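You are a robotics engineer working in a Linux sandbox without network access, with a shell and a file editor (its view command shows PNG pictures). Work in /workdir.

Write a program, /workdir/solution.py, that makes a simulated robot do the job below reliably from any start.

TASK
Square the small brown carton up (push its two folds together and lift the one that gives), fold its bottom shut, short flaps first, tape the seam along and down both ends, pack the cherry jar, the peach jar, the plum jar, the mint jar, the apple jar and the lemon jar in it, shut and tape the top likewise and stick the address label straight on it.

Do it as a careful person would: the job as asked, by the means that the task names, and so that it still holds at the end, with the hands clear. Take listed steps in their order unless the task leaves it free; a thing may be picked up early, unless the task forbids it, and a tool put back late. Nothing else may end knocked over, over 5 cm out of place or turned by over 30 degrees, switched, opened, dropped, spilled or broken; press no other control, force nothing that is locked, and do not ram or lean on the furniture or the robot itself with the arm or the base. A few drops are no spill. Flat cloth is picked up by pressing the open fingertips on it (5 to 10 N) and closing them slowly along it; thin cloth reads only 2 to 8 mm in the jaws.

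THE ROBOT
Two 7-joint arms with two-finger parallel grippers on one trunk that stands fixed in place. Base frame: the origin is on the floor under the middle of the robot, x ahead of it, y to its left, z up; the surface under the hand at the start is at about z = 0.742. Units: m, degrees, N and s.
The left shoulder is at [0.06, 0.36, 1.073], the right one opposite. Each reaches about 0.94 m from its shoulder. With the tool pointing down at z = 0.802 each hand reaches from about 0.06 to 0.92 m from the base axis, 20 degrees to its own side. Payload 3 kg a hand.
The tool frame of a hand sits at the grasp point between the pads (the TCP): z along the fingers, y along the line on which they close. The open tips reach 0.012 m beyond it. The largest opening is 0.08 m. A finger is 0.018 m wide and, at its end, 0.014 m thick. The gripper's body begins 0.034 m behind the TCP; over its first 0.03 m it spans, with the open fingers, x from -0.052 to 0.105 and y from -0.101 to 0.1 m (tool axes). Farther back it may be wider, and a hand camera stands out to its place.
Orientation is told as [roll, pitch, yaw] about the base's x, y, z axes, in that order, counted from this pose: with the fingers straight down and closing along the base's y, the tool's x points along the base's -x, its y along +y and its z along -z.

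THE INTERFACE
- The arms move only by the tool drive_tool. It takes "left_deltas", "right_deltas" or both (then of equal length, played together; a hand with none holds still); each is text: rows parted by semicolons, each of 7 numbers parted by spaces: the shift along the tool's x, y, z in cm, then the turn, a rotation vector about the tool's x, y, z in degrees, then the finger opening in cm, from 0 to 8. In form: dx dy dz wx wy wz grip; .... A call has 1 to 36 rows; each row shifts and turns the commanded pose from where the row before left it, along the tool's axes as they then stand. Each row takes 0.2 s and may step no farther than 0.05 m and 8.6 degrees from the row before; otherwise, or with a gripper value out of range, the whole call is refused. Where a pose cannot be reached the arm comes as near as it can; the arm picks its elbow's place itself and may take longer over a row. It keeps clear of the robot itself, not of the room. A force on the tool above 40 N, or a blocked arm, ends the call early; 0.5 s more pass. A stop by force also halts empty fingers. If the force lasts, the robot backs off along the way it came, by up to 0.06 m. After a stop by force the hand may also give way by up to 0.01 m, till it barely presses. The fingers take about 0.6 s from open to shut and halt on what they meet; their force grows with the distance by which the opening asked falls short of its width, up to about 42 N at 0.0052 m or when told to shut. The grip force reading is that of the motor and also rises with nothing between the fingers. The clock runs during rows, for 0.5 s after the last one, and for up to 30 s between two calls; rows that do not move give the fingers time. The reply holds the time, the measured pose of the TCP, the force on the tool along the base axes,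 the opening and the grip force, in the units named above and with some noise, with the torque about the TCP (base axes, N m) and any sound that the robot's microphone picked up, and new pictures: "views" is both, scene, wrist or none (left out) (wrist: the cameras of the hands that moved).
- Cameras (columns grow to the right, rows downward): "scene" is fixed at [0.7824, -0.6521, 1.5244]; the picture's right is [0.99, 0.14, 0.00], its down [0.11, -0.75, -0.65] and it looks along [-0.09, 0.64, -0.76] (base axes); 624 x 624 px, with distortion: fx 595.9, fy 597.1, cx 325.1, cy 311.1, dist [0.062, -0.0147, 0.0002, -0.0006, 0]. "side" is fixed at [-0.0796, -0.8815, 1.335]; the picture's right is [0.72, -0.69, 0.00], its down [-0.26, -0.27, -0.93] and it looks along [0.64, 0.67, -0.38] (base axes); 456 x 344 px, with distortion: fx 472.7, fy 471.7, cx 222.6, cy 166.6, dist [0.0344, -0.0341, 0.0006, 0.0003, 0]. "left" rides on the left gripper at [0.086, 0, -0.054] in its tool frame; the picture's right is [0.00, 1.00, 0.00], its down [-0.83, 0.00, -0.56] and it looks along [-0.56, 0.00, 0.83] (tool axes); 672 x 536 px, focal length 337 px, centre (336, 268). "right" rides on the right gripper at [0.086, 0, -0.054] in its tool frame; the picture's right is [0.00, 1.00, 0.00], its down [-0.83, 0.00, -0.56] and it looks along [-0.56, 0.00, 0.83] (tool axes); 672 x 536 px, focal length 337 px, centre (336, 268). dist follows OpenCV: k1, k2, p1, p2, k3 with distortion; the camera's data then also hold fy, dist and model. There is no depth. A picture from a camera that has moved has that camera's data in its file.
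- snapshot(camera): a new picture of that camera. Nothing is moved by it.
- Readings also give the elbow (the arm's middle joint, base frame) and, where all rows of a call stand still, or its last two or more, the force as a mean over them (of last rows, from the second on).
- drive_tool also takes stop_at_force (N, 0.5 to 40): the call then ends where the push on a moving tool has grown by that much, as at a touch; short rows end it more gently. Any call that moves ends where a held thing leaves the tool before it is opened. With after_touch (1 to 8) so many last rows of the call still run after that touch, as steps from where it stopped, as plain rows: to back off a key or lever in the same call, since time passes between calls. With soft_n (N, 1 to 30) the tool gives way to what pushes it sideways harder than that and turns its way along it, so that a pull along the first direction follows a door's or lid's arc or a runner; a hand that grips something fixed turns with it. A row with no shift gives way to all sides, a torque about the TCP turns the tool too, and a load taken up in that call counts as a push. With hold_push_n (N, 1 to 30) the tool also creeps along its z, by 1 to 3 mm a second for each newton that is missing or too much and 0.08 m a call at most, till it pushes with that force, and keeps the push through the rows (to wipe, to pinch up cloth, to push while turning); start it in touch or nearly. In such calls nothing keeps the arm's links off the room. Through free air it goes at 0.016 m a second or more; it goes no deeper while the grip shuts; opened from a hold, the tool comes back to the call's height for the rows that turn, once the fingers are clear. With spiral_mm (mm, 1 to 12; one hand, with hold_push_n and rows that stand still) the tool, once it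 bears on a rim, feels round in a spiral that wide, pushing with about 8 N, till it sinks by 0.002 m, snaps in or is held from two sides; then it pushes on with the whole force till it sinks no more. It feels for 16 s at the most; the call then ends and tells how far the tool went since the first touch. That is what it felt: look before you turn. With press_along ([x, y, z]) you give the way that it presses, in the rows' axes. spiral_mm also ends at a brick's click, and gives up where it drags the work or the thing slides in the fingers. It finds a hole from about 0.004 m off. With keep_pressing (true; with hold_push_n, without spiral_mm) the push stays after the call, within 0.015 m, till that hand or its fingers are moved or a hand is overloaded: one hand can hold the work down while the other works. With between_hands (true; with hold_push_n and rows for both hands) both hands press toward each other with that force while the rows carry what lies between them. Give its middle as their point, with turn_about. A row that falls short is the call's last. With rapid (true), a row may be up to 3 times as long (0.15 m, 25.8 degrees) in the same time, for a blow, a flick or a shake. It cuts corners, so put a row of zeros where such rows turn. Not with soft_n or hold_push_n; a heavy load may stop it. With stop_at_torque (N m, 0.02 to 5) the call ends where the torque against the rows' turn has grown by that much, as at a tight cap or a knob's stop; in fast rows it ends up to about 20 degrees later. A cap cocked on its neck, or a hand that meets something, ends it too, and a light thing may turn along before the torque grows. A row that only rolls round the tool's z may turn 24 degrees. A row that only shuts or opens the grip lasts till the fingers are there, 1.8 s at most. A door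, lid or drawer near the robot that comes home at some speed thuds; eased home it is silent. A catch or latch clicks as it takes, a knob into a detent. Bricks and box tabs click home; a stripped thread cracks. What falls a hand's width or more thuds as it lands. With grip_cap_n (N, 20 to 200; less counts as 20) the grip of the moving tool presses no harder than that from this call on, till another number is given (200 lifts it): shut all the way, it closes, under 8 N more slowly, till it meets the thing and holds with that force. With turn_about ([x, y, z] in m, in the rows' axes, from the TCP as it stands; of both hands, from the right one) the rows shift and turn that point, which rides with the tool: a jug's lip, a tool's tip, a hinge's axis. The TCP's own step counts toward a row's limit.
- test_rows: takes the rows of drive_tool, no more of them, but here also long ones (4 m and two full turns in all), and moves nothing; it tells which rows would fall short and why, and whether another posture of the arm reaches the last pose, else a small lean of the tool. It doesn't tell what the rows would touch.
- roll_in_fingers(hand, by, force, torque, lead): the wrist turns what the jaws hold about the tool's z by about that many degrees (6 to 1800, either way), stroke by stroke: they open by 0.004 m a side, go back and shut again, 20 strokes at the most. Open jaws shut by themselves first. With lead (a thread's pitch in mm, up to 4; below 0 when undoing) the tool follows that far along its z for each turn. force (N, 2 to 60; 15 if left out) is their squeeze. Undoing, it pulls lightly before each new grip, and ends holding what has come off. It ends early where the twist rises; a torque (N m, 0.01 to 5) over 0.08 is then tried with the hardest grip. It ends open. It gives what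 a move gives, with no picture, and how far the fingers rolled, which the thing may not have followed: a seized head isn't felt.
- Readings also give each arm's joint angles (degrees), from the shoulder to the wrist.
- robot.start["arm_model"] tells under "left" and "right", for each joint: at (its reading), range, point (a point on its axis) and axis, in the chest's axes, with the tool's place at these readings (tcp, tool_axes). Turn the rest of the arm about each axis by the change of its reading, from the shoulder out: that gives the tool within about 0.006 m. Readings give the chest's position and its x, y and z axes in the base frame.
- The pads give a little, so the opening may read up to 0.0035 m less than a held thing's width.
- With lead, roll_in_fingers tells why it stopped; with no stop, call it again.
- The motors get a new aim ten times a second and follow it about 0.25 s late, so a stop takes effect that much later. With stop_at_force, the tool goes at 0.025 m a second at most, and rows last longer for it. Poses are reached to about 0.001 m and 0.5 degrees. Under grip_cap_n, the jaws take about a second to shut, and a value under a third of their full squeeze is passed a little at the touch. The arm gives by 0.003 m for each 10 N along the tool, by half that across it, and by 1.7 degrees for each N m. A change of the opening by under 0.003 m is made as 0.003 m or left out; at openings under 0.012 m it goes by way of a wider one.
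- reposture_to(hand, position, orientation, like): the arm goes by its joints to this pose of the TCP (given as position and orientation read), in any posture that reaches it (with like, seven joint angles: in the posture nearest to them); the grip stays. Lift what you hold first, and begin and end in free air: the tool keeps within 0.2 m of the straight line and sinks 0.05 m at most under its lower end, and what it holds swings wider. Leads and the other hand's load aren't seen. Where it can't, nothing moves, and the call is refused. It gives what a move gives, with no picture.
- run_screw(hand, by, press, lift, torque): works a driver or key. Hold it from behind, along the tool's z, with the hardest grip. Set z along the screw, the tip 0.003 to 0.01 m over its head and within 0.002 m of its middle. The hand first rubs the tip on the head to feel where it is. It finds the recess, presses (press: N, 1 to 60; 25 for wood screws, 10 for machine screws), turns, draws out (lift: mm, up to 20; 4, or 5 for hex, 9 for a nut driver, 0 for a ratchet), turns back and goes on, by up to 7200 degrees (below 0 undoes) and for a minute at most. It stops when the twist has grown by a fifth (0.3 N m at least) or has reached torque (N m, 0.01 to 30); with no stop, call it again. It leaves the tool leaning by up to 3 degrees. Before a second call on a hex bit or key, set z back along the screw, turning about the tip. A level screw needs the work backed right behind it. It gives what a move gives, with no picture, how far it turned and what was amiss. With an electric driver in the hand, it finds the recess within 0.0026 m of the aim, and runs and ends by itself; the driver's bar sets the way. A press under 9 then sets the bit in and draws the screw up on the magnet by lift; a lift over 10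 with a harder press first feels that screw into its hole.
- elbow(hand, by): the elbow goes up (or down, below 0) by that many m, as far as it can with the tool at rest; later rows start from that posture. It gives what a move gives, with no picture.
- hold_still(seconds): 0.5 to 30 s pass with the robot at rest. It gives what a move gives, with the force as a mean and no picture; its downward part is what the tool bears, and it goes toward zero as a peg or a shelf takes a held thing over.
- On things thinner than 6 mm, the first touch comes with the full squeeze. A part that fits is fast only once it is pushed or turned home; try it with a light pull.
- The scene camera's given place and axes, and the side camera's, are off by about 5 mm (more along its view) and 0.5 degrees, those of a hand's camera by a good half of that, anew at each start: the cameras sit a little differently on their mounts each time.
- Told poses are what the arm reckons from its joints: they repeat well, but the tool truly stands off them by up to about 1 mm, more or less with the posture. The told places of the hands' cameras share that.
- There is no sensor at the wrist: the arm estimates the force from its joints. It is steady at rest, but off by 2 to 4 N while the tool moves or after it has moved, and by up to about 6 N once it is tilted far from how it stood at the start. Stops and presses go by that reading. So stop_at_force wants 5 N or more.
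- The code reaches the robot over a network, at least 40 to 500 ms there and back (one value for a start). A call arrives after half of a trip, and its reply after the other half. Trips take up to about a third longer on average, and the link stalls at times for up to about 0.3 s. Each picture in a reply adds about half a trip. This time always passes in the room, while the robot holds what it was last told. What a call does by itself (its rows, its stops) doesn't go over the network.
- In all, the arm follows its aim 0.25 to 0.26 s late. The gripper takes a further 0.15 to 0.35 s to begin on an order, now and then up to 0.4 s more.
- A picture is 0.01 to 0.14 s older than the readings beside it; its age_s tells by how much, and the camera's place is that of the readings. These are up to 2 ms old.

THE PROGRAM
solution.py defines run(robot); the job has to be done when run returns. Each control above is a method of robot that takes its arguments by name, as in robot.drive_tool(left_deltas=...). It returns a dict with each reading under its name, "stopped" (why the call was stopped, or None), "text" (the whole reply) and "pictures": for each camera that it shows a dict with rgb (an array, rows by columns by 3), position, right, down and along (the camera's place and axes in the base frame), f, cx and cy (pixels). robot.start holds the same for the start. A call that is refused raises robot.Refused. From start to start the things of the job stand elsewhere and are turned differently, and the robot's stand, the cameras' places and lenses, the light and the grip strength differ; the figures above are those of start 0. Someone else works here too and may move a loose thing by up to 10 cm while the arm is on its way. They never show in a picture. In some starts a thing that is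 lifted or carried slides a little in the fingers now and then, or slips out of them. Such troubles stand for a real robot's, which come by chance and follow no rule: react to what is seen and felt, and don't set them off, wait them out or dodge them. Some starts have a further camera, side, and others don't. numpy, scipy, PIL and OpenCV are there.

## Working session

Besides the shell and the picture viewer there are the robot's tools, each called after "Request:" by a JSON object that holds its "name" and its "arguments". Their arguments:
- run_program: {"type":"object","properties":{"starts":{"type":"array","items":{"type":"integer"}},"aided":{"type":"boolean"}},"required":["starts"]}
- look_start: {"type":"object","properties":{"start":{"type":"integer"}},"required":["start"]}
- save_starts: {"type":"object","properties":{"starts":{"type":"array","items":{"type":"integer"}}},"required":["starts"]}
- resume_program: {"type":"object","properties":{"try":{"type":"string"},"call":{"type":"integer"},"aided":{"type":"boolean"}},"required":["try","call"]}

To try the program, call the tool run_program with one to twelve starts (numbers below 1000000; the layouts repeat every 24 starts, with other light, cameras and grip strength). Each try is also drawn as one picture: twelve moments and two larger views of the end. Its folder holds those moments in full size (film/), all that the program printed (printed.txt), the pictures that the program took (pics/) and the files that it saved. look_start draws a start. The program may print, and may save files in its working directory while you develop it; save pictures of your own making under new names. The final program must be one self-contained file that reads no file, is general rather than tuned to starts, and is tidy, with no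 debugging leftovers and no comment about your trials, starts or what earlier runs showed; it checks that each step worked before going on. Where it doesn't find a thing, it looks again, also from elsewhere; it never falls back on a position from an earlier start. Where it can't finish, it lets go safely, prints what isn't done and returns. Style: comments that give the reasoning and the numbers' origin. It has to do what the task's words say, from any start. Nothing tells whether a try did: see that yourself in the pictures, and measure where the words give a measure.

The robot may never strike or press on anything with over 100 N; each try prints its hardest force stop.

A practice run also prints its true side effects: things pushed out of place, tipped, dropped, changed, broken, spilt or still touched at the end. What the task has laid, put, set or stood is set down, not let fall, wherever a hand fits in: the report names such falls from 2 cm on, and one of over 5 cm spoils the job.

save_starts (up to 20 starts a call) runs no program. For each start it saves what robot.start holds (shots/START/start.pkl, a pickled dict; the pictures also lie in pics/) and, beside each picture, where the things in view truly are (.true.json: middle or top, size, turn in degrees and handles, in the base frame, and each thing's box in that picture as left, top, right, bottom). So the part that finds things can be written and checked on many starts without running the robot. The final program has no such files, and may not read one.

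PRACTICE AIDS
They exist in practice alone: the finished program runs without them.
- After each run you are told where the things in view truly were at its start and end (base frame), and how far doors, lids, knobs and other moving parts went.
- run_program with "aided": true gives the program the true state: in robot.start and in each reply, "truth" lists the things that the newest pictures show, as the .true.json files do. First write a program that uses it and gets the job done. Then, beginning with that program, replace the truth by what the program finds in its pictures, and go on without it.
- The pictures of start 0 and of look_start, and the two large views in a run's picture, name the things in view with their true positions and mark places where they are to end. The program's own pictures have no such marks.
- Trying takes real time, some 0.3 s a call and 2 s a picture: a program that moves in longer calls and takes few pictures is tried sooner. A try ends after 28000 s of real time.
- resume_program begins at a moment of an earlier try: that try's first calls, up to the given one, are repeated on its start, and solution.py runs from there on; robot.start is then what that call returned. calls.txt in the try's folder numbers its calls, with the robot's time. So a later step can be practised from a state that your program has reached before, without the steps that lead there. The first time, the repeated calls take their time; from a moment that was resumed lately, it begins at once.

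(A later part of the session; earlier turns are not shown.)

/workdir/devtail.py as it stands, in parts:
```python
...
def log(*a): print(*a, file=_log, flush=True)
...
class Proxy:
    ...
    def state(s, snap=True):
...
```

```bash
cd /workdir; sed -n 341,700p src/f_job.py; cat devtail.py mk
```

```text
        self.arms.set_grip(hand, 0, grip_cap_n=25)
        if not 0.0015 < self.arms.opening(hand) < 0.012:
            raise Trouble("the fingers missed the flap")

    # ------------------------------------------------------------ folding

    def splay(self):
        """Bends the long flaps out of the way. From 150 degrees they spring back to level."""
        arms, box = self.arms, self.box
        self.flank()
        arms.both(lambda hand: [splay_pose(box, hand, 12) + 0.06 * Z, splay_pose(box, hand, 12)], step=0.025)
        arms.both(lambda hand: [splay_pose(box, hand, angle) for angle in range(0, -151, -10)], wait=8)
        arms.both(lambda hand: [splay_pose(box, hand, angle) for angle in range(-135, -59, 15)]
                  + [splay_pose(box, hand, -60) + 0.08 * Z])
        self.spread = self.look_at_box((-85, -85))
        if max(self.spread) > -60:
            raise Trouble("a long flap does not stay out of the way")

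    def fold_shut(self, deepest):
        """Short flaps first, then the long ones. The right hand is left holding both of these down."""
        arms, box = self.arms, self.box
        # The short flaps are overbent, both at once so that the carton stays put; they then rest at about 60 degrees.
        start = {hand: crease_pose(box, self.skew, hand, -24) for hand in HANDS}
        arms.repose("right", start["right"] + 0.1 * Z, (0, 0, 35, 135, 15, 30, -6))
        arms.repose("left", start["left"] + 0.1 * Z, (-5, 30, 30, 90, -5, 50, -130))
        arms.both(lambda hand: [start[hand] + 0.05 * Z, start[hand]], step=0.025)
        arms.both(lambda hand: [crease_pose(box, self.skew, hand, angle) for angle in np.linspace(0, deepest, 12)], wait=12)
        arms.both(lambda hand: [crease_pose(box, self.skew, hand, angle) for angle in np.arange(deepest, 29, -15)]
                  + [crease_pose(box, self.skew, hand, 30) + 0.1 * Z])
        self.spread = self.look_at_box(self.spread)
        box = self.box

        # The right fingers hold both short flaps down on the wall's edge, which also anchors the carton.
        hold = rim_pose(box, -0.074, 10)
        arms.together({"left": [Pose(box.at(-0.02, 0.2, 0.15), box.down(-90, -30), 8)], "right": [hold + 0.1 * Z]})
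        arms.go("right", hold + 0.05 * Z, hold - 0.007 * Z, step=0.015, wait=2)
        for hand, rest, press in zip(HANDS, self.spread, (0.006, 0.003)):
            if hand == "right":
                arms.go(hand, hold + 0.05 * Z - 0.02 * box.left)
            beside = fold_pose(box, hand, rest) + 0.025 * SIDE[hand] * box.left
            arms.go(hand, beside + 0.06 * Z, beside)
            arms.go(hand, *[fold_pose(box, hand, angle) for angle in np.linspace(rest, 90, 19)],
                    fold_pose(box, hand, 90) - press * Z, wait=2)
        # The right hand turns about its near finger till the far one lies on the left flap, and frees the left hand.
        pressing, pivot = arms.aim["right"], box.at(-0.012, 0.05 - HALF_W, CARD / 2)
        twisted = pressing.turned(turn(Z, 33), pivot)
        arms.go("right", *[pressing.turned(turn(Z, angle) @ turn(box.left, -3), pivot) for angle in (0, 8, 16, 24, 33)],
                twisted, twisted - 0.005 * Z, wait=2)
        shut = fold_pose(box, "left", 90)
        arms.go("left", shut + 0.01 * box.left + 0.015 * Z, shut + 0.12 * box.left + 0.08 * Z)
        if min(self.look_at_box((90, 90), ["left"])) < 75:
            raise Trouble("the long flaps are not shut")

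    # ------------------------------------------------------------ taping

    def take_gun(self):
        """Returns the pose in which it was gripped."""
        arms, room = self.arms, self.room
        for shift in (0, -0.04, 0.02, -0.02):
            gun, views = room.gun, []
            for a, n, yaw in ((0.04, -0.05, -90), (GUN_GRIP, 0, -180)):
                arms.repose("left", Pose(gun.at(a + shift, n, 0.21), gun.down(yaw), 8))
                views += arms.look("left")
            gun, _, share = locate(views, gun_outline, redness, GUN_Z, gun.pose, 0.12, 21, [0.012], [0.003])
            if share < 0.4:
                continue
            moved, room.gun = norm(gun.origin - room.gun.origin) > 0.02, gun
            if moved:
                continue
            pose = Pose(gun.at(GUN_GRIP, 0), gun.down(-180), 5)
            arms.go("left", pose + 0.05 * Z, step=0.03)
            arms.go("left", pose, step=0.015, wait=1)
            arms.set_grip("left", 0, grip_cap_n=200)
            if abs(arms.opening("left") - 0.022) < 0.004:
                arms.shift("left", 0.02 * Z, step=0.01)
                arms.shift("left", 0.13 * Z, step=0.03)
                return pose
            arms.go("left", pose, pose + 0.2 * Z, step=0.025)
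        raise Trouble("the tape gun cannot be picked up")

    def feel(self, pose_at, start, way):
        """Moves the roller on in steps of 2 mm till it lags, and returns where it touched."""
        arms = self.arms
        direction = (pose_at(start + way).place - pose_at(start).place)
        arms.go("left", pose_at(start), step=0.012, wait=2)
        free = arms.lag("left", ROLLER)
        for step in np.arange(0.002, 0.026, 0.002):
            arms.go("left", pose_at(start + way * step), wait=2)
            behind = (free - arms.lag("left", ROLLER)) @ direction
            if behind > 0.002:
                return start + way * (step - behind)
        raise Trouble("the roller does not meet the carton")

    def tape(self):
        """One strip: up the near wall, along the seam and down the far wall, where the blade cuts it."""
        arms, box = self.arms, self.box
        home = self.take_gun()
        tail, touch = -0.053, HALF_L + CARD / 2 + ROLLER_R

        def roll(*path, **options):
            arms.sounds = ""
            arms.go("left", *[gun_pose(box, *point) for point in path], **options)
            return arms.sounds

        over = vec(0.62, box.origin[1] + 0.25, 1.1)
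        arms.go("left", Pose(over, turn(Y, 35) @ home.axes, 0), gun_pose(box, -0.128, 0.06, 90, 0.08))
        roll((-touch - 0.02, 0.03, 90), (-touch - 0.02, tail, 90))
        near = self.feel(lambda a: gun_pose(box, a, tail, 90), -touch - 0.012, 1)
        # The tape takes from 2.5 N on, which is 3.5 mm; from 7 mm on the gun pries the fingers open.
        roll((near + 0.005, tail, 90), step=0.002, wait=2)
        if "rip" not in roll((near + 0.005, -0.011, 90), step=0.008, wait=1):
            raise Trouble("the tape does not take")
        # Under load the roller locks on the edge, so it is eased round it.
        roll((near + 0.003, 0.001, 92), (near + 0.005, 0.009, 94), (near + 0.011, 0.015, 96), (near + 0.02, 0.017, 100),
             step=0.008)
        top = self.feel(lambda h: gun_pose(box, near + 0.021, h, 100), 0.018, -1) - 0.003
        roll((near + 0.044, top, 100), step=0.008, wait=1)
        # The tape now holds the flaps. The right hand moves off the seam and pins the carton by its wall.
        hold = rim_pose(box, -0.068, 38)
        arms.go("right", arms.aim["right"] + 0.02 * Z, hold + 0.025 * Z, hold - 0.005 * Z, step=0.02, wait=2)
        # The gun tips back on the way: below 135 degrees its blade would meet the far wall first.
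        far = near + 2 * touch
        if "rip" not in roll((0, top, 104), (0.046, top, 115), (far - 0.029, top, 138), step=0.012, swing=5):
            raise Trouble("the tape does not run")
        roll((far - 0.016, top - 0.001, 138), (far - 0.004, top, 138), (far + 0.004, 0.004, 138), step=0.005)
        far = self.feel(lambda a: gun_pose(box, a, -0.014, 138), far + 0.005, -1) - 0.004
        roll((far, -0.014, 138), (far, tail, 138), step=0.007, wait=2)
        for pitch, back in ((134, 0), (130, 0.001), (126, 0.003), (122, 0.005), (118, 0.006), (114, 0.007)):
            if "snap" in roll((far + back, tail, pitch), swing=2, wait=2):
                break
        else:
            raise Trouble("the tape is not cut")
        roll((far + 0.014, tail, pitch), (far + 0.016, 0.04, 115), step=0.02)
        roll((0.05, 0.08, 90, 0.1))

        home = home.opened(0)
        arms.go("left", Pose(over, turn(Y, 30) @ home.axes, 0), home + 0.1 * Z)
        arms.go("left", home + 0.02 * Z, step=0.02)
        arms.go("left", home, step=0.006, wait=2)
        arms.set_grip("left", 5)
        arms.shift("left", 0.2 * Z)
        arms.go("right", hold + 0.1 * Z)
        self.flank()
        if min(self.look_at_box((90, 90))) < 80:
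            raise Trouble("the tape does not hold the flaps")

    # ------------------------------------------------------------ turning over

    def turn_over(self):
        """Both hands lay the carton on its far end; then the left one lifts it upright by a flap."""
        arms, box, work = self.arms, self.box, self.work
        # The hands clamp it near the end that comes up, so that they stay high over the table.
        start, heading = box.at(-0.068, 0, -0.024), 10
        lying = vec(work.origin[0] + 0.07, work.origin[1], TABLE + HALF_L + CARD / 2 + 0.068)
        rim = FLAP + WALL_H - 0.023  # from the clamp to the open flaps' edges

        def clamp(*stages, **options):
            arms.both(lambda hand: [clamp_pose(hand, *stage) for stage in stages], **options)

        for hand, like in (("left", (15, 25, 0, 125, 120, 70, -160)), ("right", (-10, 45, 20, 90, 65, 85, -130))):
            arms.repose(hand, clamp_pose(hand, start + 0.15 * Z, box.heading, 0, -0.04), like)
        clamp((start, box.heading, 0, -0.025), (start, box.heading, 0, -0.008), step=0.025)
        clamp((start, box.heading, 0, 0.005), step=0.003, wait=2)  # about 9 N
        arc = []
        for roll in np.linspace(0, 90, 13):
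            place = start + (lying - start) * roll / 90
            place[2] = TABLE + 0.02 + (lying[2] - TABLE) * sin(roll) + rim * cos(roll)
            arc.append((place, box.heading + (heading - box.heading) * roll / 90, roll, 0.005))
        clamp(*arc, step=0.02)
        clamp((lying, heading, 90, 0.005), step=0.005, wait=2)
        clamp((lying, heading, 90, -0.006), step=0.004)
        clamp((lying + 0.02 * Z, heading, 90, -0.03), (lying + 0.12 * Z, heading, 90, -0.05))
        self.withdraw("right")

        def carrying(place, yaw, roll, grip=0):
            return Pose(place, turn(Z, yaw) @ down(180, 0, roll - 90), grip)

        ahead = turn(Z, heading)
        pinch = carrying(lying + ahead @ vec(0.022 - rim, HALF_W, -0.058), heading, 0, 4)
        arms.repose("left", Pose((0.48, work.origin[1] + 0.18, 1.08), down(-90), 4))
        arms.repose("left", pinch + ahead @ vec(-0.08, 0.02, 0.12), (50, 32, 0, 135, -120, 85, -14))
        arms.go("left", pinch - 0.05 * ahead[:, 0], pinch, step=0.02, wait=1)
        self.pinch_flap("left")
        stand, arc = work.at(0.01, HALF_W, FLAP - 0.022), []
        for roll in np.linspace(0, 90, 13):
            place = pinch.place + (stand - pinch.place) * roll / 90
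            place[2] = TABLE + 0.025 + (pinch.place[2] - TABLE) * cos(roll) + (stand[2] - TABLE) * sin(roll)
            arc.append(carrying(place, heading + (work.heading - heading) * roll / 90, roll))
        arms.go("left", *arc, step=0.02)
        arms.go("left", carrying(stand, work.heading, 90), step=0.006, wait=2)
        arms.set_grip("left", 3)
        arms.shift("left", 0.1 * Z)
        self.box = work

    # ------------------------------------------------------------ packing

    def pack(self):
        for name, slot in zip(JAR_TINTS, SLOTS):
            hand = self.hand_for(name)
            if abs(self.arms.aim[other(hand)].place[1] - self.box.origin[1]) < 0.2:
                self.withdraw(other(hand))
            self.pack_jar(hand, name, *slot)
        self.flank()
        self.spread = self.look_at_box(self.spread)

    def pack_jar(self, hand, name, a, n, yaw, lean, push):
        arms, side = self.arms, SIDE[hand]
        self.take_jar(hand, name, [PACK_GRIP], [lean])
        del self.room.jars[name]
        box = self.box
        yaw += box.heading

        def at(a, n, h, grip=0):
            return upright_grip(box.at(a, n, h), yaw, lean, grip)

        # The jar comes in from the side, between the short flaps. At the ends the floor is two cards thick.
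        low = TABLE + (2 * CARD if a else CARD) + JAR_H + PACK_GRIP - UPRIGHT
        arms.go(hand, arms.aim[hand].raised_to(TRANSIT), step=0.03)
        self.swing_to(hand, box.at(0.9 * a, 0.17 * side, 0.11), yaw, lean)
        arms.go(hand, at(0.9 * a, n, 0.11), at(a, n, 0.06), wait=1)
        arms.go(hand, at(a, n, low + 0.006), step=0.012, wait=1)
        arms.go(hand, at(a, n, low), step=0.003, wait=2)
        if not self.holds_jar(hand):
            raise Trouble(f"the {name} jar slipped out")
        arms.set_grip(hand, 5.4)
        arms.shift(hand, 0.025 * Z, step=0.012)
        if push:
            arms.go(hand, at(a, n - 0.045 * push, low + 0.025), at(a, n - 0.045 * push, low), step=0.012, wait=1)
            arms.go(hand, at(a, 0.0115 * push, low), step=0.005, wait=2)
            arms.go(hand, at(a, 0.005 * push, low), at(a, 0.005 * push, low + 0.03), step=0.015)
        arms.go(hand, at(0.8 * a, 0, 0.11, JAR_OPEN))

    # ------------------------------------------------------------ the label

    def take_label(self):
        arms, room = self.arms, self.room
        for shift in (0, -0.04, 0.02, -0.02):
            label = room.label
            arms.repose("right", Pose(label.at(shift - 0.07, 0, 0.17), label.down(), 8))
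            label, _, share = locate(arms.look("right"), label_outline, whiteness, LABEL_Z, label.pose, 0.12, 21)
            if share < 0.6:
                continue
            room.label = label
            # Its near end sticks out of the feeder. It is pinched a little above its plane, so as not to lever it.
            pinch = label_pose(label.at(LABEL_BITE - LABEL_L / 2, 0, 0.004), label.heading, 3)
            arms.repose("right", pinch - 0.06 * label.along + 0.12 * Z, (-70, 70, 63, 122, -150, 36, 0))
            arms.go("right", pinch - 0.04 * label.along, pinch, step=0.02, wait=1)
            arms.set_grip("right", 1.4)
            arms.set_grip("right", 0, grip_cap_n=25)
            arms.shift("right", 0.02 * Z, step=0.005)
            arms.shift("right", 0.04 * Z + 0.01 * label.along, step=0.008)
            arms.shift("right", 0.07 * Z + 0.01 * label.along, step=0.015)
            return
        raise Trouble("the label is not to be seen")

    def stick_label(self):
        """On the right top flap, beside the seam, as the leaflet shows."""
        arms, box = self.arms, self.box
        self.withdraw("left")
        self.take_label()
        n, free = -0.034, LABEL_L - LABEL_BITE

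        def laying(h, back=0.0, grip=0):
            """The label hangs at 46 degrees. Its far end lands first, and the hand sinks round that end."""
            chord = free - np.interp(h, [0.018, 0.05], [0.0025, 0.0005])
            a = LABEL_L / 2 - np.sqrt(chord ** 2 - min(h, 0.07) ** 2)
            return label_pose(box.at(a - back, n, CARD / 2 + h), box.heading, grip)

        arms.go("right", laying(0.13), laying(0.09), step=0.03, wait=2)
        arms.go("right", *map(laying, (0.07, 0.06, 0.05, 0.04, 0.03, 0.024, 0.019)), step=0.006, wait=1)
        # The glue holds on to the lower finger, which is therefore drawn out slowly, along the label.
        arms.set_grip("right", 1.2)
        arms.go("right", laying(0.019, 0.035, 1.2), step=0.004, wait=1)
        arms.go("right", label_pose(box.at(-0.12, n, 0.14), box.heading, 1.2))

        # Leaning, the shut fingers slide over it on their smooth backs and rub it down with about 6 N.
        def rubbing(a, across, h):
            return touching(box.at(a, n + across, CARD / 2 + h), Z, box.down(90, 25), 0)

        arms.repose("right", rubbing(0, 0, 0.15))
        for across in (0, 0.026, -0.026):
            arms.go("right", rubbing(0.02, across, 0.015), step=0.025)
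            arms.go("right", rubbing(0.02, across, -0.002), step=0.005)
            arms.go("right", rubbing(-0.045, across, -0.002), rubbing(0.045, across, -0.002), rubbing(0.045, across, 0.015),
                    step=0.01)
        arms.go("right", Pose(box.at(0, -0.1, 0.14), box.down(90), 8), wait=1)
        label, _, share = locate(arms.look("right"), label_outline, whiteness, UPRIGHT + CARD / 2,
                                 (*box.at(0, n)[:2], box.heading), 0.04, 21)
        self.withdraw("right")
        if share < 0.5 or abs(label.heading - box.heading) > 5:
            raise Trouble("the label does not lie straight")

    # ------------------------------------------------------------ all of it

    def steps(self):
        return [("find the things", self.survey),
                ("square the carton up", self.square_up),
                ("stand it bottom up", self.stand_bottom_up),
                ("spread the long bottom flaps", self.splay),
                ("fold the bottom shut", lambda: self.fold_shut(112)),
                ("tape the bottom", self.tape),
                ("turn the carton over", self.turn_over),
                ("spread the long top flaps", self.splay),
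                ("pack the jars", self.pack),
                ("fold the top shut", lambda: self.fold_shut(106)),  # the jars stop the short flaps sooner
                ("tape the top", self.tape),
                ("stick the label on", self.stick_label)]

    def let_go(self):
        pass


def run(robot):
    job = Job(robot)
    steps = job.steps()
    for index, (name, step) in enumerate(steps):
        try:
            step()
        except (Trouble, robot.Refused) as trouble:
            job.let_go()
            print(f"Stopped: {trouble}. Not done: {'; '.join(name for name, _ in steps[index:])}.")
            return
    print("The carton is packed, taped and labelled.")


# ================================================================ DEV
import sys, pickle, os, traceback, glob
np.set_printoptions(precision=4, suppress=True, linewidth=250)
_log = open("log.txt", "w")
def log(*a): print(*a, file=_log, flush=True)
def _pack(o):
    if isinstance(o, Frame): return ("F", *o.pose, o.origin[2])
    if isinstance(o, Pose): return ("P", o.place, o.axes, o.grip)
    if isinstance(o, dict): return {k: _pack(v) for k, v in o.items() if k not in ("robot", "pictures", "truth", "arms", "room")}
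    return o
def _unpack(o):
    if isinstance(o, tuple) and o and isinstance(o[0], str): return {"F": Frame, "P": Pose}[o[0]](*o[1:])
    if isinstance(o, dict): return {k: _unpack(v) for k, v in o.items()}
    return o
def _where():
    f = sys._getframe(2); out = []
    while f and len(out) < 2:
        if isinstance(f.f_locals.get("self"), Job) and f.f_code.co_name[0] != "<": out.append("%s:%d" % (f.f_code.co_name, f.f_lineno))
        f = f.f_back
    return " ".join(out[:1])
class Proxy:
    def __init__(s, r): s.r, s.start, s.Refused, s.n, s.T, s.job, s.hist = r, r.start, r.Refused, 0, {}, None, []; s.truth(r.start)
    def truth(s, rep):
        for t in rep.get("truth", []): s.T[t["name"].replace("small brown ", "")] = dict(t, n=s.n)
    def __getattr__(s, name):
        def call(**k):
            s.n += 1; w = _where(); rep = getattr(s.r, name)(**k); s.truth(rep)
            if name == "snapshot":
                if k["camera"] in HANDS: s.hist.append((s.n, k["camera"], {a: b for a, b in s.job.arms.reply.items() if a not in ("pictures", "truth")}, dict(s.T)))
                return rep
            hands = [k["hand"]] if "hand" in k else [h for h in HANDS if h + "_deltas" in k]
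            line = "%d %s %s" % (s.n, w, "RP" if name == "reposture_to" else "")
            for h in hands:
                p = np.array(rep[h + "_position"]); lag = (p - (np.array(k["position"]) if "position" in k else s.job.arms.aim[h].place)) * 1000
                line += " |%s %.3f,%.3f,%.3f lag %.1f,%.1f,%.1f F %.0f,%.0f,%.0f g%.1f q%s" % (h[0], *p, *lag, *rep[h + "_wrist_force"], rep[h + "_opening"] * 1000, ",".join("%.0f" % q for q in rep[h + "_joint angles"]))
            log(line, *[l for l in rep["text"].split("\n") if "heard" in l or "short by" in l], "STOP " + rep["stopped"] if rep["stopped"] else "")
            return rep
        return call
    def state(s, snap=True):
        if not s.T: return ""
        if snap: s.snapshot(camera="scene")
        T = s.T; out = "TRUTH"
        if "carton left wall" in T and "carton right wall" in T:
            l, r = (np.array(T["carton %s wall" % k]["centre"]) for k in ("left", "right")); c = (l + r) / 2
            out += " box %.4f %.4f %.4f psi %.1f age %d" % (*c, (np.degrees(np.arctan2(*(l - r)[1::-1])) + 90) % 180 - 90, s.n - min(T["carton %s wall" % k]["n"] for k in ("left", "right")))
        if "carton" in T: out += " ctn %s y%s t%s" % (T["carton"]["centre"], T["carton"]["yaw"], T["carton"]["tilt"])
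        out += " " + " ".join("".join(w[:2] for w in k.split()[1:3]) + " %.0f" % t["now"] for k, t in T.items() if "now" in t and t["n"] > s.n - 4)
        return out
    def things(s):
        return " ".join("%s %s%s" % (k[:5], ",".join("%.3f" % v for v in t.get("handles", [t["centre"]])[0]), " y%s t%s" % (t["yaw"], t["tilt"]) if "jar" not in k or t["tilt"] > 2 else "") for k, t in s.T.items() if "carton" not in k and "feeder" not in k and "centre" in t)
_locate = locate
def locate(views, shape, *a, **k):
    F, extra, share = _locate(views, shape, *a, **k)
    log("  LOC %s %s %.4f %.4f %.1f" % (_where(), shape.__name__, *F.pose), np.round(extra, 3 if "gun" in shape.__name__ else 1), "share %.2f" % share)
    if "top" in shape.__name__ or "lying" in shape.__name__: log("     ", PROXY.state(PROXY.n > 8))
    return F, extra, share
_notice = Room.notice_jars
def _notice2(self, *a, **k):
    seen = _notice(self, *a, **k)
    log("  JARS", *["%s %s" % (n[:3], ",".join("%.1f" % v for v in (self.jars[n][:2] - PROXY.T[n + " jar"]["centre"][:2]) * 1000) if n + " jar" in PROXY.T else self.jars[n][:2]) for n in seen])
    return seen
Room.notice_jars = _notice2
def run(robot):
    global PROXY
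    P = PROXY = Proxy(robot); first = 0
    if RESUME:
        ck = pickle.load(open(glob.glob("/workdir/runs/%s/ck%d.pkl" % RESUME)[0], "rb")); first = RESUME[1]; P.n = ck["n"]; P.T = ck["T"]; P.start = ck["arms"]["reply"]
    job = P.job = Job(P)
    if RESUME:
        for o, k in ((job, "job"), (job.arms, "arms"), (job.room, "room")): o.__dict__.update(_unpack(ck[k]))
    try:
        for i, (name, step) in enumerate(job.steps()):
            if i < first: continue
            pickle.dump(dict(job=_pack(job.__dict__), arms=_pack(job.arms.__dict__), room=_pack(job.room.__dict__), n=P.n, T=P.T), open("ck%d.pkl" % i, "wb"))
            if i > LAST: break
            log("== STEP %d %s (call %d, t %.0f)" % (i, name, P.n, job.arms.reply["clock"]))
            step()
            log("   ", P.state()); log("   ", P.things())
            if i == 0: log("    room", job.room.front, job.room.right, job.room.wall, "work", job.work.pose, "mounts", *job.arms.mounts.values(), "jars", *["%s %s" % (n[:3], p[:2]) for n, p in job.room.jars.items()])
        log("== END OK t %.0f" % job.arms.reply["clock"])
    except (Trouble, robot.Refused) as e:
        log("== TROUBLE", str(e)[:110], [f.name + ":%d" % f.lineno for f in traceback.extract_tb(e.__traceback__)][1:]); log("   ", P.state()); log("   ", P.things())
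        if LET_GO: job.let_go()
    except Exception:
        log("== CRASH", traceback.format_exc())
    pickle.dump(P.hist, open("hist.pkl", "wb"))
#!/usr/bin/env python3
"""mk final | mk LAST [folder step]"""
import sys,glob,pickle
src=''.join(open(f).read() for f in sorted(glob.glob('/workdir/src/*.py')))
if sys.argv[1]!='final':
    res=(sys.argv[2],int(sys.argv[3])) if len(sys.argv)>3 else None
    src+=open('/workdir/devtail.py').read()+f'\nLAST={int(sys.argv[1])}\nRESUME={res}\nLET_GO=False\n'
    if res: print('resume call',pickle.load(open('/workdir/runs/%s/ck%d.pkl'%res,'rb'))['n'])
compile(src,'solution.py','exec'); open('/workdir/solution.py','w').write(src)
```

```bash
cd /workdir; Q=1 ./C 056_start2 "STEP 11"; cat C L; ls runs/056_start2; ls runs/056_start2/pics | tail -12
```

```text
== STEP 11 stick the label on (call 373, t 764)
374 :801  |l .558,.140,.985 lag -0.1,-0.5,0.2 g79.9 
375 :803 RP |l .520,.368,1.070 lag 0.2,0.4,-0.1 g79.9 
376 :1356 RP |r .699,-.325,.987 lag 0.6,-0.1,0.0 g79.9 
  LOC take_label:1357 label_outline .7681 -.3348 -8.5 [] share 0.97
378 :1363 RP |r .657,-.318,.949 lag -0.3,0.5,0.3 g79.9 
379 :1364  |r .717,-.328,.828 lag 0.1,-0.6,-0.3 g30.2 
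380 :1365  |r .717,-.328,.828 lag -0.4,-0.7,-0.5 g14.4 
381 :1366  |r .718,-.328,.834 lag 1.1,-1.0,5.8 g2.4 
382 :1367  |r .717,-.328,.848 lag 0.2,-0.7,-0.7 g0.2 
383 :1368  |r .727,-.330,.888 lag -0.0,-0.9,-0.4 g0.2 
384 :1369  |r .737,-.331,.957 lag 0.2,-1.3,-1.0 g0.2 
385 :1386  |r .604,-.017,.933 lag 0.6,-0.4,-0.5 g0.2 
386 :1387  |r .581,-.026,.862 lag 1.2,-0.5,-0.2 g0.2 
387 :1389  |r .581,-.026,.862 lag 1.2,-0.5,-0.2 g12.2 
388 :1390  |r .548,-.039,.863 lag 1.3,-0.3,0.5 g12.2 
389 :1391  |r .504,-.056,.982 lag 1.5,-0.1,-0.2 g12.2 
390 :1397 RP |r .623,-.006,1.001 lag 0.0,-0.1,0.0 g12.2 
391 :1399  |r .641,.001,.865 lag -0.2,-0.2,-0.4 g0.0 
392 :1400  |r .641,.001,.852 lag -0.3,-0.2,3.3 g0.0 
393 :1401  |r .664,.010,.865 lag -0.2,-0.1,-0.4 g0.0 
394 :1399  |r .632,.025,.866 lag -0.2,0.1,0.1 g0.0 
395 :1400  |r .632,.025,.852 lag -0.2,-0.2,3.1 g0.0 
396 :1401  |r .655,.034,.865 lag 0.1,-0.1,-0.5 g0.0 
397 :1399  |r .650,-.023,.866 lag -0.8,0.2,-0.2 g0.0 
398 :1400  |r .650,-.023,.852 lag -0.5,0.2,3.2 g0.0 
399 :1401  |r .674,-.014,.866 lag -0.0,-0.1,-0.2 g0.0 
400 :1403  |r .647,-.070,.975 lag -0.5,0.1,0.1 g79.9 
  LOC stick_label:1404 label_outline .6742 .0022 6.5 [] share 1.00
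402 :801  |r .647,-.070,.979 lag -0.3,-0.1,-0.6 g79.9 
403 :803 RP |r .520,-.360,1.070 lag 0.2,-0.1,0.2 g79.9 
== TROUBLE the label does not lie straight ['stick_label:1408']
    TRUTH box .6700 .0330 .7890 psi 5.9 age 2 ctn [.678, -.043, .789] y-174.0 t90 frbo 90 lewa 90 leto 90 frto 90 rito 90 riwa 90 bato 90 bawa 90 ribo 90
#!/bin/bash
# compact log: C RUNDIR FROM_PATTERN [sed range end]
sed -n "/$2/,${3:-\$}p" /workdir/runs/$1/log.txt | grep -v "^    cherr" | sed -E "s/ F [-0-9,]+//g; s/0\.([0-9]{3})/.\1/g; s/^([0-9]+) [a-z_]+:/\1 :/; s/STOP stopped in/STOP/; ${Q:+s/ q[-0-9,]+//g}" | cut -c1-${W:-200}
#!/bin/bash
# L RUNDIR [filter]: show log ; L -s RUN: summary of all starts of a run
if [ "$1" = -s ]; then for d in /workdir/runs/$2_*; do echo "# $(basename $d)"; grep -E "${3:-==}" $d/log.txt | tail -${4:-1} | cut -c1-${W:-230}; done; exit; fi
d=$(ls -d /workdir/runs/$1); shift; cut -c1-${W:-230} $d/log.txt | ${@:-cat}
calls.txt
ck10.pkl
ck11.pkl
ck2.pkl
ck3.pkl
ck4.pkl
ck5.pkl
ck6.pkl
ck7.pkl
ck8.pkl
ck9.pkl
film
film.png
hist.pkl
log.txt
pics
printed.txt
solution.py
417_right.json
417_right.png
418_scene.json
418_scene.png
419_scene.json
419_scene.png
423_right.json
423_right.png
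448_right.json
448_right.png
451_scene.json
451_scene.png
```

```bash
cd /workdir; Q=1 ./C 056_start2 "STEP 5" "/STEP 6/"
```

```text
== STEP 5 tape the bottom (call 112, t 238)
113 :1179 RP |l .755,.369,.980 lag -0.5,0.6,-0.6 g79.7 
115 :1179 RP |l .765,.418,.981 lag 0.3,0.0,0.2 g79.7 
  LOC take_gun:1181 gun_outline .7139 .4154 1.4 [.012] share 0.87
117 :1188  |l .764,.416,.821 lag 0.3,-0.6,0.4 g49.9 
118 :1189  |l .764,.416,.770 lag 0.5,-0.3,-0.5 g49.9 
119 :1190  |l .764,.416,.771 lag 0.2,-0.1,0.0 g22.1 
120 :1192  |l .764,.417,.790 lag 0.2,-0.0,-0.5 g22.1 
121 :1193  |l .764,.416,.920 lag -0.2,-0.2,-0.6 g22.1 
122 :1223  |l .435,.030,1.153 lag -1.0,0.9,-0.9 g22.1 
123 :1224  |l .455,-.049,1.041 lag -1.1,-0.5,0.1 g22.1 
124 :1202  |l .462,-.045,1.040 lag -1.1,0.8,-0.4 g22.1 
125 :1205  |l .465,-.045,1.041 lag -0.5,0.4,0.1 g22.1 
126 :1205  |l .466,-.044,1.040 lag -0.8,0.4,-0.5 g22.1 
127 :1205  |l .468,-.043,1.040 lag -0.4,0.3,-0.2 g22.1 
128 :1205  |l .470,-.042,1.040 lag -0.7,0.4,-0.6 g22.1 
129 :1205  |l .471,-.041,1.040 lag -1.1,0.7,0.0 g22.1 
130 :1205  |l .473,-.042,1.040 lag -1.7,-0.4,-0.4 g22.1 
131 :1227  |l .475,-.041,1.040 lag -2.0,-0.8,-0.8 g22.1 
132 :1228  |l .474,-.041,1.082 lag -2.1,-0.7,-0.3 g22.1 heard: rip 
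133 :1231  |l .520,-.021,1.114 lag -0.9,0.4,0.4 g22.1 heard: rip 
134 :1202  |l .520,-.021,1.114 lag -1.1,0.3,-0.2 g22.1 
135 :1205  |l .521,-.021,1.114 lag -0.6,0.5,1.6 g22.1 
136 :1205  |l .521,-.021,1.114 lag -0.7,0.0,3.4 g22.1 
137 :1234  |l .542,-.012,1.114 lag -0.6,-0.1,2.9 g22.1 heard: rip 
138 :1237  |r .641,-.046,.926 lag 0.1,-0.7,5.7 g79.9 
139 :1240  |l .801,.098,1.071 lag -1.8,0.3,0.8 g21.8 heard: rip, rip, rip, rip 
140 :1242  |l .832,.110,1.060 lag -1.0,-0.1,0.3 g22.1 heard: rip 
141 :1202  |l .833,.111,1.042 lag -1.1,-0.1,0.4 g22.1 
142 :1205  |l .831,.110,1.043 lag -1.0,0.1,0.7 g22.1 
143 :1205  |l .830,.110,1.043 lag -0.2,1.1,0.9 g22.1 
144 :1244  |l .829,.111,1.004 lag 0.1,2.1,0.8 g22.1 heard: rip 
145 :1246  |l .819,.105,1.012 lag -0.1,0.9,1.6 g22.1 
146 :1246  |l .810,.102,1.019 lag 0.3,1.4,0.8 g22.1 heard: snap 
147 :1250  |l .781,.090,1.130 lag -1.3,0.8,0.1 g22.1 
148 :1251  |l .591,.118,1.174 lag -1.4,0.7,0.1 g22.1 
149 :1254  |l .762,.416,.872 lag -1.9,-0.1,1.0 g22.1 
150 :1255  |l .763,.416,.792 lag -0.9,-0.7,1.0 g22.1 
151 :1256  |l .762,.416,.771 lag -1.9,-0.3,-0.1 g22.1 
152 :1257  |l .763,.416,.771 lag -0.9,-0.9,0.5 g49.9 
153 :1258  |l .761,.417,.972 lag -2.4,0.3,0.7 g49.9 
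154 :1259  |r .641,-.046,1.026 lag -0.1,-0.7,0.9 g79.9 
155 :809 RP |r .669,-.111,1.068 lag 0.3,0.3,-0.1 g79.9 
156 :809 RP |l .560,.147,1.069 lag 0.5,-0.0,0.3 g49.9 
157 :896  |l .564,.138,1.058 lag -0.0,-0.3,-0.5 g79.9 |r .665,-.102,1.059 lag -0.1,-0.2,0.4 g79.9 
  LOC find_box:885 top_outline .6129 .0186 23.4 [86.4 83.4 -0.1] share 0.74
      TRUTH box .6135 .0190 .8630 psi 23.1 age 0 ctn [.644, -.052, .863] y23.0 t90 lebo 90 frbo 90 lewa 90 babo 90 riwa 90 bawa 90 ribo 90
    TRUTH box .6135 .0190 .8630 psi 23.1 age 0 ctn [.644, -.052, .863] y23.0 t90 lebo 90 frbo 90 lewa 90 babo 90 riwa 90 bawa 90 ribo 90
== STEP 6 turn the carton over (call 161, t 334)
```

```bash
cd /workdir; python3 - <<'E'
s=open('devtail.py').read()
s=s.replace('''            return rep
        return call''','''            if TRACE and TRACE in w: log("       ", s.state())
            return rep
        return call''')
open('devtail.py','w').write(s)
s=open('mk').read()
s=s.replace("LET_GO=False\\n'","LET_GO={bool(os.environ.get(\"LETGO\"))}\\nTRACE={os.environ.get(\"TRACE\",\"\")!r}\\n'").replace("import sys,glob,pickle","import sys,glob,pickle,os")
open('mk','w').write(s)
E
TRACE=stick_label ./mk 11 056_start2 11; tail -5 solution.py; sed -n '1,3p;405,425p' runs/056_start2/calls.txt | cut -c1-150
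```

```text
resume call 373

LAST=11
RESUME=('056_start2', 11)
LET_GO=False
TRACE='stick_label'
1 2.6 s drive_tool
2 2.9 s snapshot
3 3.4 s snapshot
```

```bash
cd /workdir; wc -l runs/056_start2/calls.txt; tail -32 runs/056_start2/calls.txt | cut -c1-150; grep -n "STEP" runs/056_start2/log.txt
```

```text
404 runs/056_start2/calls.txt
373 766.5 s snapshot
374 767.8 s drive_tool
375 770.1 s reposture_to
376 773.5 s reposture_to
377 773.8 s snapshot
378 778.4 s reposture_to
379 781.3 s drive_tool
380 783.1 s drive_tool
381 785.8 s drive_tool
382 788.0 s drive_tool
383 790.0 s drive_tool
384 792.0 s drive_tool
385 796.0 s drive_tool
386 800.5 s drive_tool
387 802.3 s drive_tool
388 805.2 s drive_tool
389 806.8 s drive_tool
390 811.5 s reposture_to
391 813.5 s drive_tool
392 815.2 s drive_tool
393 819.6 s drive_tool
394 820.9 s drive_tool
395 822.6 s drive_tool
396 827.0 s drive_tool
397 828.7 s drive_tool
398 830.4 s drive_tool
399 834.9 s drive_tool
400 836.7 s drive_tool
401 837.1 s snapshot
402 838.4 s drive_tool
403 841.4 s reposture_to
404 841.8 s snapshot
1:== STEP 2 stand it bottom up (call 56, t 99)
27:== STEP 3 spread the long bottom flaps (call 80, t 166)
38:== STEP 4 fold the bottom shut (call 90, t 184)
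61:== STEP 5 tape the bottom (call 112, t 238)
110:== STEP 6 turn the carton over (call 161, t 334)
131:== STEP 7 spread the long top flaps (call 180, t 384)
142:== STEP 8 pack the jars (call 190, t 403)
250:== STEP 9 fold the top shut (call 297, t 607)
273:== STEP 10 tape the top (call 319, t 659)
327:== STEP 11 stick the label on (call 373, t 764)
```

Request:
{"name": "resume_program", "arguments": {"try": "056_start2", "call": 373, "aided": true}}

```text
start 2: the program ran to its end; ended at 861 s after 47 calls; force stops 0; side effects: none; picture: runs/057_start2/film.png
truly, at the start (base frame, m): small brown carton middle [0.644, 0.107, 0.744], turned -89.0 degrees; cherry jar middle [0.597, 0.315, 0.77], turned 15.0 degrees; small brown carton inside top [0.604, 0.107, 0.82], turned -89.0 degrees; peach jar middle [0.686, 0.281, 0.77], turned -89.0 degrees; plum jar middle [0.786, 0.284, 0.77], turned -80.0 degrees; mint jar middle [0.66, -0.287, 0.77], turned -102.0 degrees; apple jar middle [0.563, -0.226, 0.77], turned 66.0 degrees; lemon jar middle [0.804, -0.218, 0.77], turned -120.0 degrees; address label middle [0.769, -0.336, 0.817], turned -98.0 degrees; small brown carton left bottom flap middle [0.563, 0.136, 0.75], turned to 0.0 degrees (shut 90.0, open 0.0); small brown carton front bottom flap middle [0.56, 0.106, 0.744], turned to 0.0 degrees (shut 90.0, open 0.0); small brown carton left wall middle [0.643, 0.137, 0.75], turned to 2.0 degrees (shut 90.0, open 0.0); small brown carton left top flap middle [0.723, 0.139, 0.75], turned to 0.0 degrees (shut 90.0, open 0.0); small brown carton front top flap middle [0.728, 0.109, 0.744], turned to 0.0 degrees (shut 90.0, open 0.0); small brown carton back bottom flap middle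 [0.563, -0.044, 0.753], turned to 0.0 degrees (shut 90.0, open 0.0); label feeder middle [0.795, -0.34, 0.779], turned -98.0 degrees
truly, at the end (base frame, m): small brown carton middle [0.69, -0.04, 0.789], turned -171.0 degrees; cherry jar middle [0.616, 0.371, 0.77], turned 45.0 degrees; small brown carton inside top [0.678, 0.036, 0.75], turned -171.0 degrees; peach jar middle [0.676, 0.066, 0.773], turned -122.0 degrees; plum jar middle [0.724, 0.096, 0.777], turned -69.0 degrees; mint jar middle [0.731, 0.035, 0.777], turned -95.0 degrees; apple jar middle [0.635, -0.018, 0.777], turned -114.0 degrees; lemon jar middle [0.625, 0.046, 0.777], turned 36.0 degrees; address label middle [0.676, 0.004, 0.837], turned -84.0 degrees; label feeder middle [0.795, -0.34, 0.779], turned -98.0 degrees; small brown carton back top flap middle [0.673, 0.074, 0.835], turned to 90.2 degrees (shut 90.0, open 0.0); small brown carton back wall middle [0.667, 0.112, 0.789], turned to 89.7 degrees (shut 90.0, open 0.0); small brown carton right top flap middle [0.611, 0.025, 0.831], turned to 89.9 degrees (shut 90.0, open 0.0); red tape gun middle [0.81, 0.432, 0.771], turned 1.0 degrees
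truly, parts that move: small brown carton left bottom flap turns from 90 (shut) to 0 (open) degrees: 0 at the start, 0 to 109.6 on the way, 89.7 at the end; small brown carton front bottom flap turns from 90 (shut) to 0 (open) degrees: 0 at the start, -149.2 to 90.3 on the way, 90 at the end; small brown carton left wall turns from 90 (shut) to 0 (open) degrees: 2 at the start, 2 to 135 on the way, 90.3 at the end; small brown carton left top flap turns from 90 (shut) to 0 (open) degrees: 0 at the start, -1.3 to 101.6 on the way, 89.9 at the end; small brown carton front top flap turns from 90 (shut) to 0 (open) degrees: 0 at the start, -148.2 to 90.3 on the way, 90.2 at the end; small brown carton back bottom flap turns from 90 (shut) to 0 (open) degrees: 0 at the start, -147.9 to 90.3 on the way, 90 at the end; small brown carton back wall turns from 90 (shut) to 0 (open) degrees: 153.1 at the start, 45 to 170.7 on the way, 89.7 at the end; small brown carton right wall turns from 90 (shut) to 0 (open) degrees: 26.9 at the start, 9.3 to 135 on the way, 90.3 at the end
```

```bash
cd /workdir; Q=1 ./C 057_start2 "STEP 11"; Q=1 ./C 056_start2 "STEP 8" "/STEP 9/" | head -42
```

```text
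== STEP 11 stick the label on (call 373, t 764)
374 :801  |l .558,.140,.984 lag -0.0,-0.5,-0.2 g79.9 
375 :803 RP |l .520,.368,1.070 lag 0.4,0.6,0.4 g79.9 
376 :1356 RP |r .699,-.325,.987 lag 0.3,-0.3,-0.1 g79.9 
  LOC take_label:1357 label_outline .7679 -.3348 -8.5 [] share 0.97
378 :1363 RP |r .657,-.318,.949 lag 0.0,-0.1,0.5 g79.9 
379 :1364  |r .717,-.328,.828 lag 0.5,-0.4,-0.1 g30.2 
380 :1365  |r .717,-.328,.828 lag 0.4,-0.7,-0.0 g14.2 
381 :1366  |r .719,-.328,.834 lag 1.7,-1.1,5.6 g2.4 
382 :1367  |r .717,-.328,.847 lag 0.3,-0.7,-0.8 g0.2 
383 :1368  |r .727,-.329,.889 lag -0.1,-0.1,0.5 g0.2 
384 :1369  |r .737,-.331,.958 lag 0.3,-0.4,-0.0 g0.2 
385 :1386  |r .604,-.016,.933 lag 0.5,0.2,-0.5 g0.2 
        TRUTH box .6205 .0230 .7890 psi 23.8 age 11 ctn [.651, -.048, .789] y-156.0 t90 frbo 90 leto 90 frto 90 rito 90 riwa 90 bato 90 bawa 90 ribo 90
387 :1387  |r .581,-.026,.862 lag 1.3,0.0,-0.5 g0.2 
        TRUTH box .6205 .0230 .7890 psi 23.8 age 13 ctn [.651, -.048, .789] y-156.0 t90 frbo 90 leto 90 frto 90 rito 90 riwa 90 bato 90 bawa 90 ribo 90
389 :1389  |r .581,-.026,.862 lag 1.3,0.0,-0.5 g12.2 
        TRUTH box .6205 .0230 .7890 psi 23.8 age 15 ctn [.651, -.048, .789] y-156.0 t90 frbo 90 leto 90 frto 90 rito 90 riwa 90 bato 90 bawa 90 ribo 90
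391 :1390  |r .548,-.038,.862 lag 1.5,-0.0,-0.3 g12.2 
        TRUTH box .6200 .0230 .7890 psi 23.7 age 17 ctn [0.65, -.048, .789] y-156.0 t90 frbo 90 leto 90 frto 90 babo 90 rito 90 riwa 90 bato 90 bawa 90 ribo 90
393 :1391  |r .504,-.056,.981 lag 0.9,-0.0,-0.6 g12.2 
        TRUTH box .6200 .0230 .7890 psi 23.7 age 19 ctn [0.65, -.048, .789] y-156.0 t90 frbo 90 leto 90 frto 90 babo 90 rito 90 riwa 90 bato 90 bawa 90 ribo 90
395 :1397 RP |r .623,-.006,1.000 lag 0.4,-0.1,-0.2 g12.2 
        TRUTH box .6200 .0225 .7890 psi 23.4 age 0 ctn [0.65, -.048, .789] y-156.0 t90 frbo 90 lewa 90 leto 90 frto 90 rito 90 riwa 90 bato 90 bawa 90 ribo 90
397 :1399  |r .640,.001,.867 lag -0.8,0.3,0.8 g0.0 
        TRUTH box .6200 .0225 .7890 psi 23.4 age 2 ctn [0.65, -.048, .789] y-156.0 t90 lebo 90 frbo 90 lewa 90 leto 90 frto 90 rito 90 riwa 90 bato 90 bawa 90
399 :1400  |r .640,.001,.852 lag -0.7,-0.1,3.0 g0.0 
        TRUTH box .6200 .0225 .7890 psi 23.4 age 4 ctn [0.65, -.048, .789] y-156.0 t90 lebo 90 frbo 90 lewa 90 leto 90 frto 90 rito 90 bato 90 bawa 90
401 :1401  |r .663,.011,.865 lag -1.7,0.6,-0.6 g0.0 
        TRUTH box .6325 .0180 .7890 psi 19.0 age 6 ctn [0.66, -.047, .789] y-165.0 t90 lebo 90 frbo 90 lewa 90 leto 90 frto 90 rito 90 bato 90 bawa 90
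403 :1399  |r .631,.025,.866 lag -0.3,0.2,0.2 g0.0 
        TRUTH box .6400 .0275 .7890 psi 15.5 age 2 ctn [0.66, -.047, .789] y-165.0 t90 lebo 90 frbo 90 lewa 90 leto 90 frto 90 babo 90 rito 90 riwa 90 bato 90 bawa 90
405 :1400  |r .631,.026,.852 lag -0.4,0.4,3.2 g0.0 
        TRUTH box .6400 .0275 .7890 psi 15.5 age 4 ctn [0.66, -.047, .789] y-165.0 t90 frbo 90 leto 90 frto 90 babo 90 rito 90 riwa 90 bato 90 bawa 90
407 :1401  |r .654,.035,.865 lag -0.8,0.3,-0.7 g0.0 
        TRUTH box .6475 .0285 .7890 psi 14.9 age 2 ctn [.672, -.043, .789] y-166.0 t90 frbo 90 lewa 90 leto 90 frto 90 babo 90 rito 90 riwa 90 bato 90 bawa 90
409 :1399  |r .649,-.022,.865 lag -1.1,1.2,-0.3 g0.0 
        TRUTH box .6540 .0325 .7890 psi 13.8 age 2 ctn [.672, -.043, .789] y-166.0 t90 frbo 90 lewa 90 leto 90 frto 90 babo 90 rito 90 riwa 90 bato 90 bawa 90 ribo 90
411 :1400  |r .650,-.023,.852 lag -0.4,0.5,3.5 g0.0 
        TRUTH box .6540 .0325 .7890 psi 13.8 age 4 ctn [.672, -.043, .789] y-166.0 t90 frbo 90 leto 90 frto 90 babo 90 rito 90 riwa 90 bato 90 bawa 90 ribo 90
413 :1401  |r .673,-.013,.865 lag -0.9,0.6,-1.2 g0.0 
        TRUTH box .6655 .0385 .7890 psi 11.9 age 6 ctn [0.69, -0.04, .789] y-171.0 t90 frbo 90 leto 90 frto 90 babo 90 rito 90 riwa 90 bato 90 ribo 90
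415 :1403  |r .647,-.070,.975 lag -0.2,0.3,0.3 g79.7 
        TRUTH box .6655 .0385 .7890 psi 11.9 age 8 ctn [0.69, -0.04, .789] y-171.0 t90 frbo 90 leto 90 frto 90 rito 90 riwa 90 bato 90 ribo 90
  LOC stick_label:1404 label_outline .6755 .0060 6.5 [] share 1.00
418 :801  |r .647,-.070,.980 lag -0.2,0.2,-0.4 g79.7 
419 :803 RP |r .521,-.361,1.070 lag 0.7,-0.7,0.1 g79.7 
== TROUBLE the label does not lie straight ['stick_label:1408']
    TRUTH box .6655 .0385 .7890 psi 11.9 age 12 ctn [0.69, -0.04, .789] y-171.0 t90 frbo 90 leto 90 frto 90 rito 90 riwa 90 bato 90 bawa 90 ribo 90
== STEP 8 pack the jars (call 190, t 403)
191 :801  |r .656,-.103,.984 lag -0.8,-0.4,-0.4 g79.7 
192 :803 RP |r .519,-.360,1.070 lag -0.7,-0.4,0.2 g79.7 
193 :966  |l .568,.142,.984 lag -0.0,-0.3,-0.6 g63.8 
194 :961  |l .589,.414,.932 lag -0.0,0.5,0.3 g63.8 
195 :975  |l .589,.414,.858 lag 0.4,0.6,0.1 g63.8 
  JARS che -0.2,-0.6
197 :980  |l .590,.414,.802 lag 0.6,0.7,-0.4 g63.8 
198 :981  |l .590,.414,.802 lag 0.5,0.7,-0.3 g44.9 
199 :984  |l .590,.414,.821 lag 0.3,0.5,-0.6 g44.9 
200 :1335  |l .590,.414,.931 lag 0.1,0.2,-0.5 g44.9 
201 :961  |l .553,.182,.943 lag 0.5,-0.5,-1.6 g44.9 
202 :1337  |l .620,-.003,.893 lag -0.0,-0.1,-1.7 g44.9 
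203 :1338  |l .620,-.003,.809 lag -0.0,0.3,-1.7 g44.9 
204 :1339  |l .621,-.002,.805 lag 0.5,0.4,-0.1 g44.9 
205 :1342  |l .621,-.002,.804 lag 0.3,0.4,-1.2 g54.0 
206 :1343  |l .621,-.002,.829 lag 0.6,0.4,-1.4 g54.0 
207 :1348  |l .611,.023,.943 lag 0.4,0.4,-1.8 g63.8 
208 :966  |l .611,.023,.943 lag 0.4,0.3,-1.4 g63.8 
209 :961  |l .590,.484,.931 lag 0.9,0.6,-0.5 g63.8 
210 :975  |l .590,.484,.858 lag 1.3,0.3,-0.2 g63.8 
  JARS pea 0.2,0.1
212 :980  |l .591,.486,.801 lag 0.9,0.8,-0.5 g63.8 
213 :981  |l .591,.486,.802 lag 0.9,0.8,-0.3 g44.6 
214 :984  |l .591,.485,.822 lag 1.0,-0.2,0.1 g44.6 
215 :1335  |l .591,.485,.932 lag 1.0,-0.1,-0.2 g44.6 
216 :961  |l .553,.183,.944 lag 0.7,0.7,-1.0 g44.6 
217 :1337  |l .602,.049,.893 lag 0.4,0.7,-1.4 g44.6 
218 :1338  |l .602,.049,.810 lag 0.6,0.8,-0.8 g44.6 
219 :1339  |l .602,.049,.805 lag 0.4,0.9,0.2 g44.6 
220 :1342  |l .602,.049,.804 lag 0.3,1.0,-1.1 g54.7 
221 :1343  |l .602,.049,.829 lag 0.5,0.8,-1.4 g54.7 
222 :1348  |l .611,.022,.943 lag -0.1,-0.1,-1.3 g63.6 
223 :966  |l .611,.023,.943 lag 0.4,0.4,-1.3 g63.6 
224 :961  |l .786,.286,.932 lag 1.3,0.0,-0.4 g63.6 
225 :975  |l .786,.287,.857 lag 1.0,0.1,-1.5 g63.6 
  JARS plu -1.4,-0.4
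227 :980  |l .785,.283,.801 lag 0.8,-0.7,-1.2 g63.6 
228 :981  |l .785,.283,.801 lag 0.8,-0.6,-1.0 g44.9 
229 :984  |l .785,.283,.821 lag 0.2,-0.7,-1.4 g44.9 
230 :1335  |l .786,.283,.931 lag 1.0,-0.7,-0.9 g44.9 
231 :961  |l .595,.198,.944 lag 0.4,0.3,-0.7 g44.9 
```

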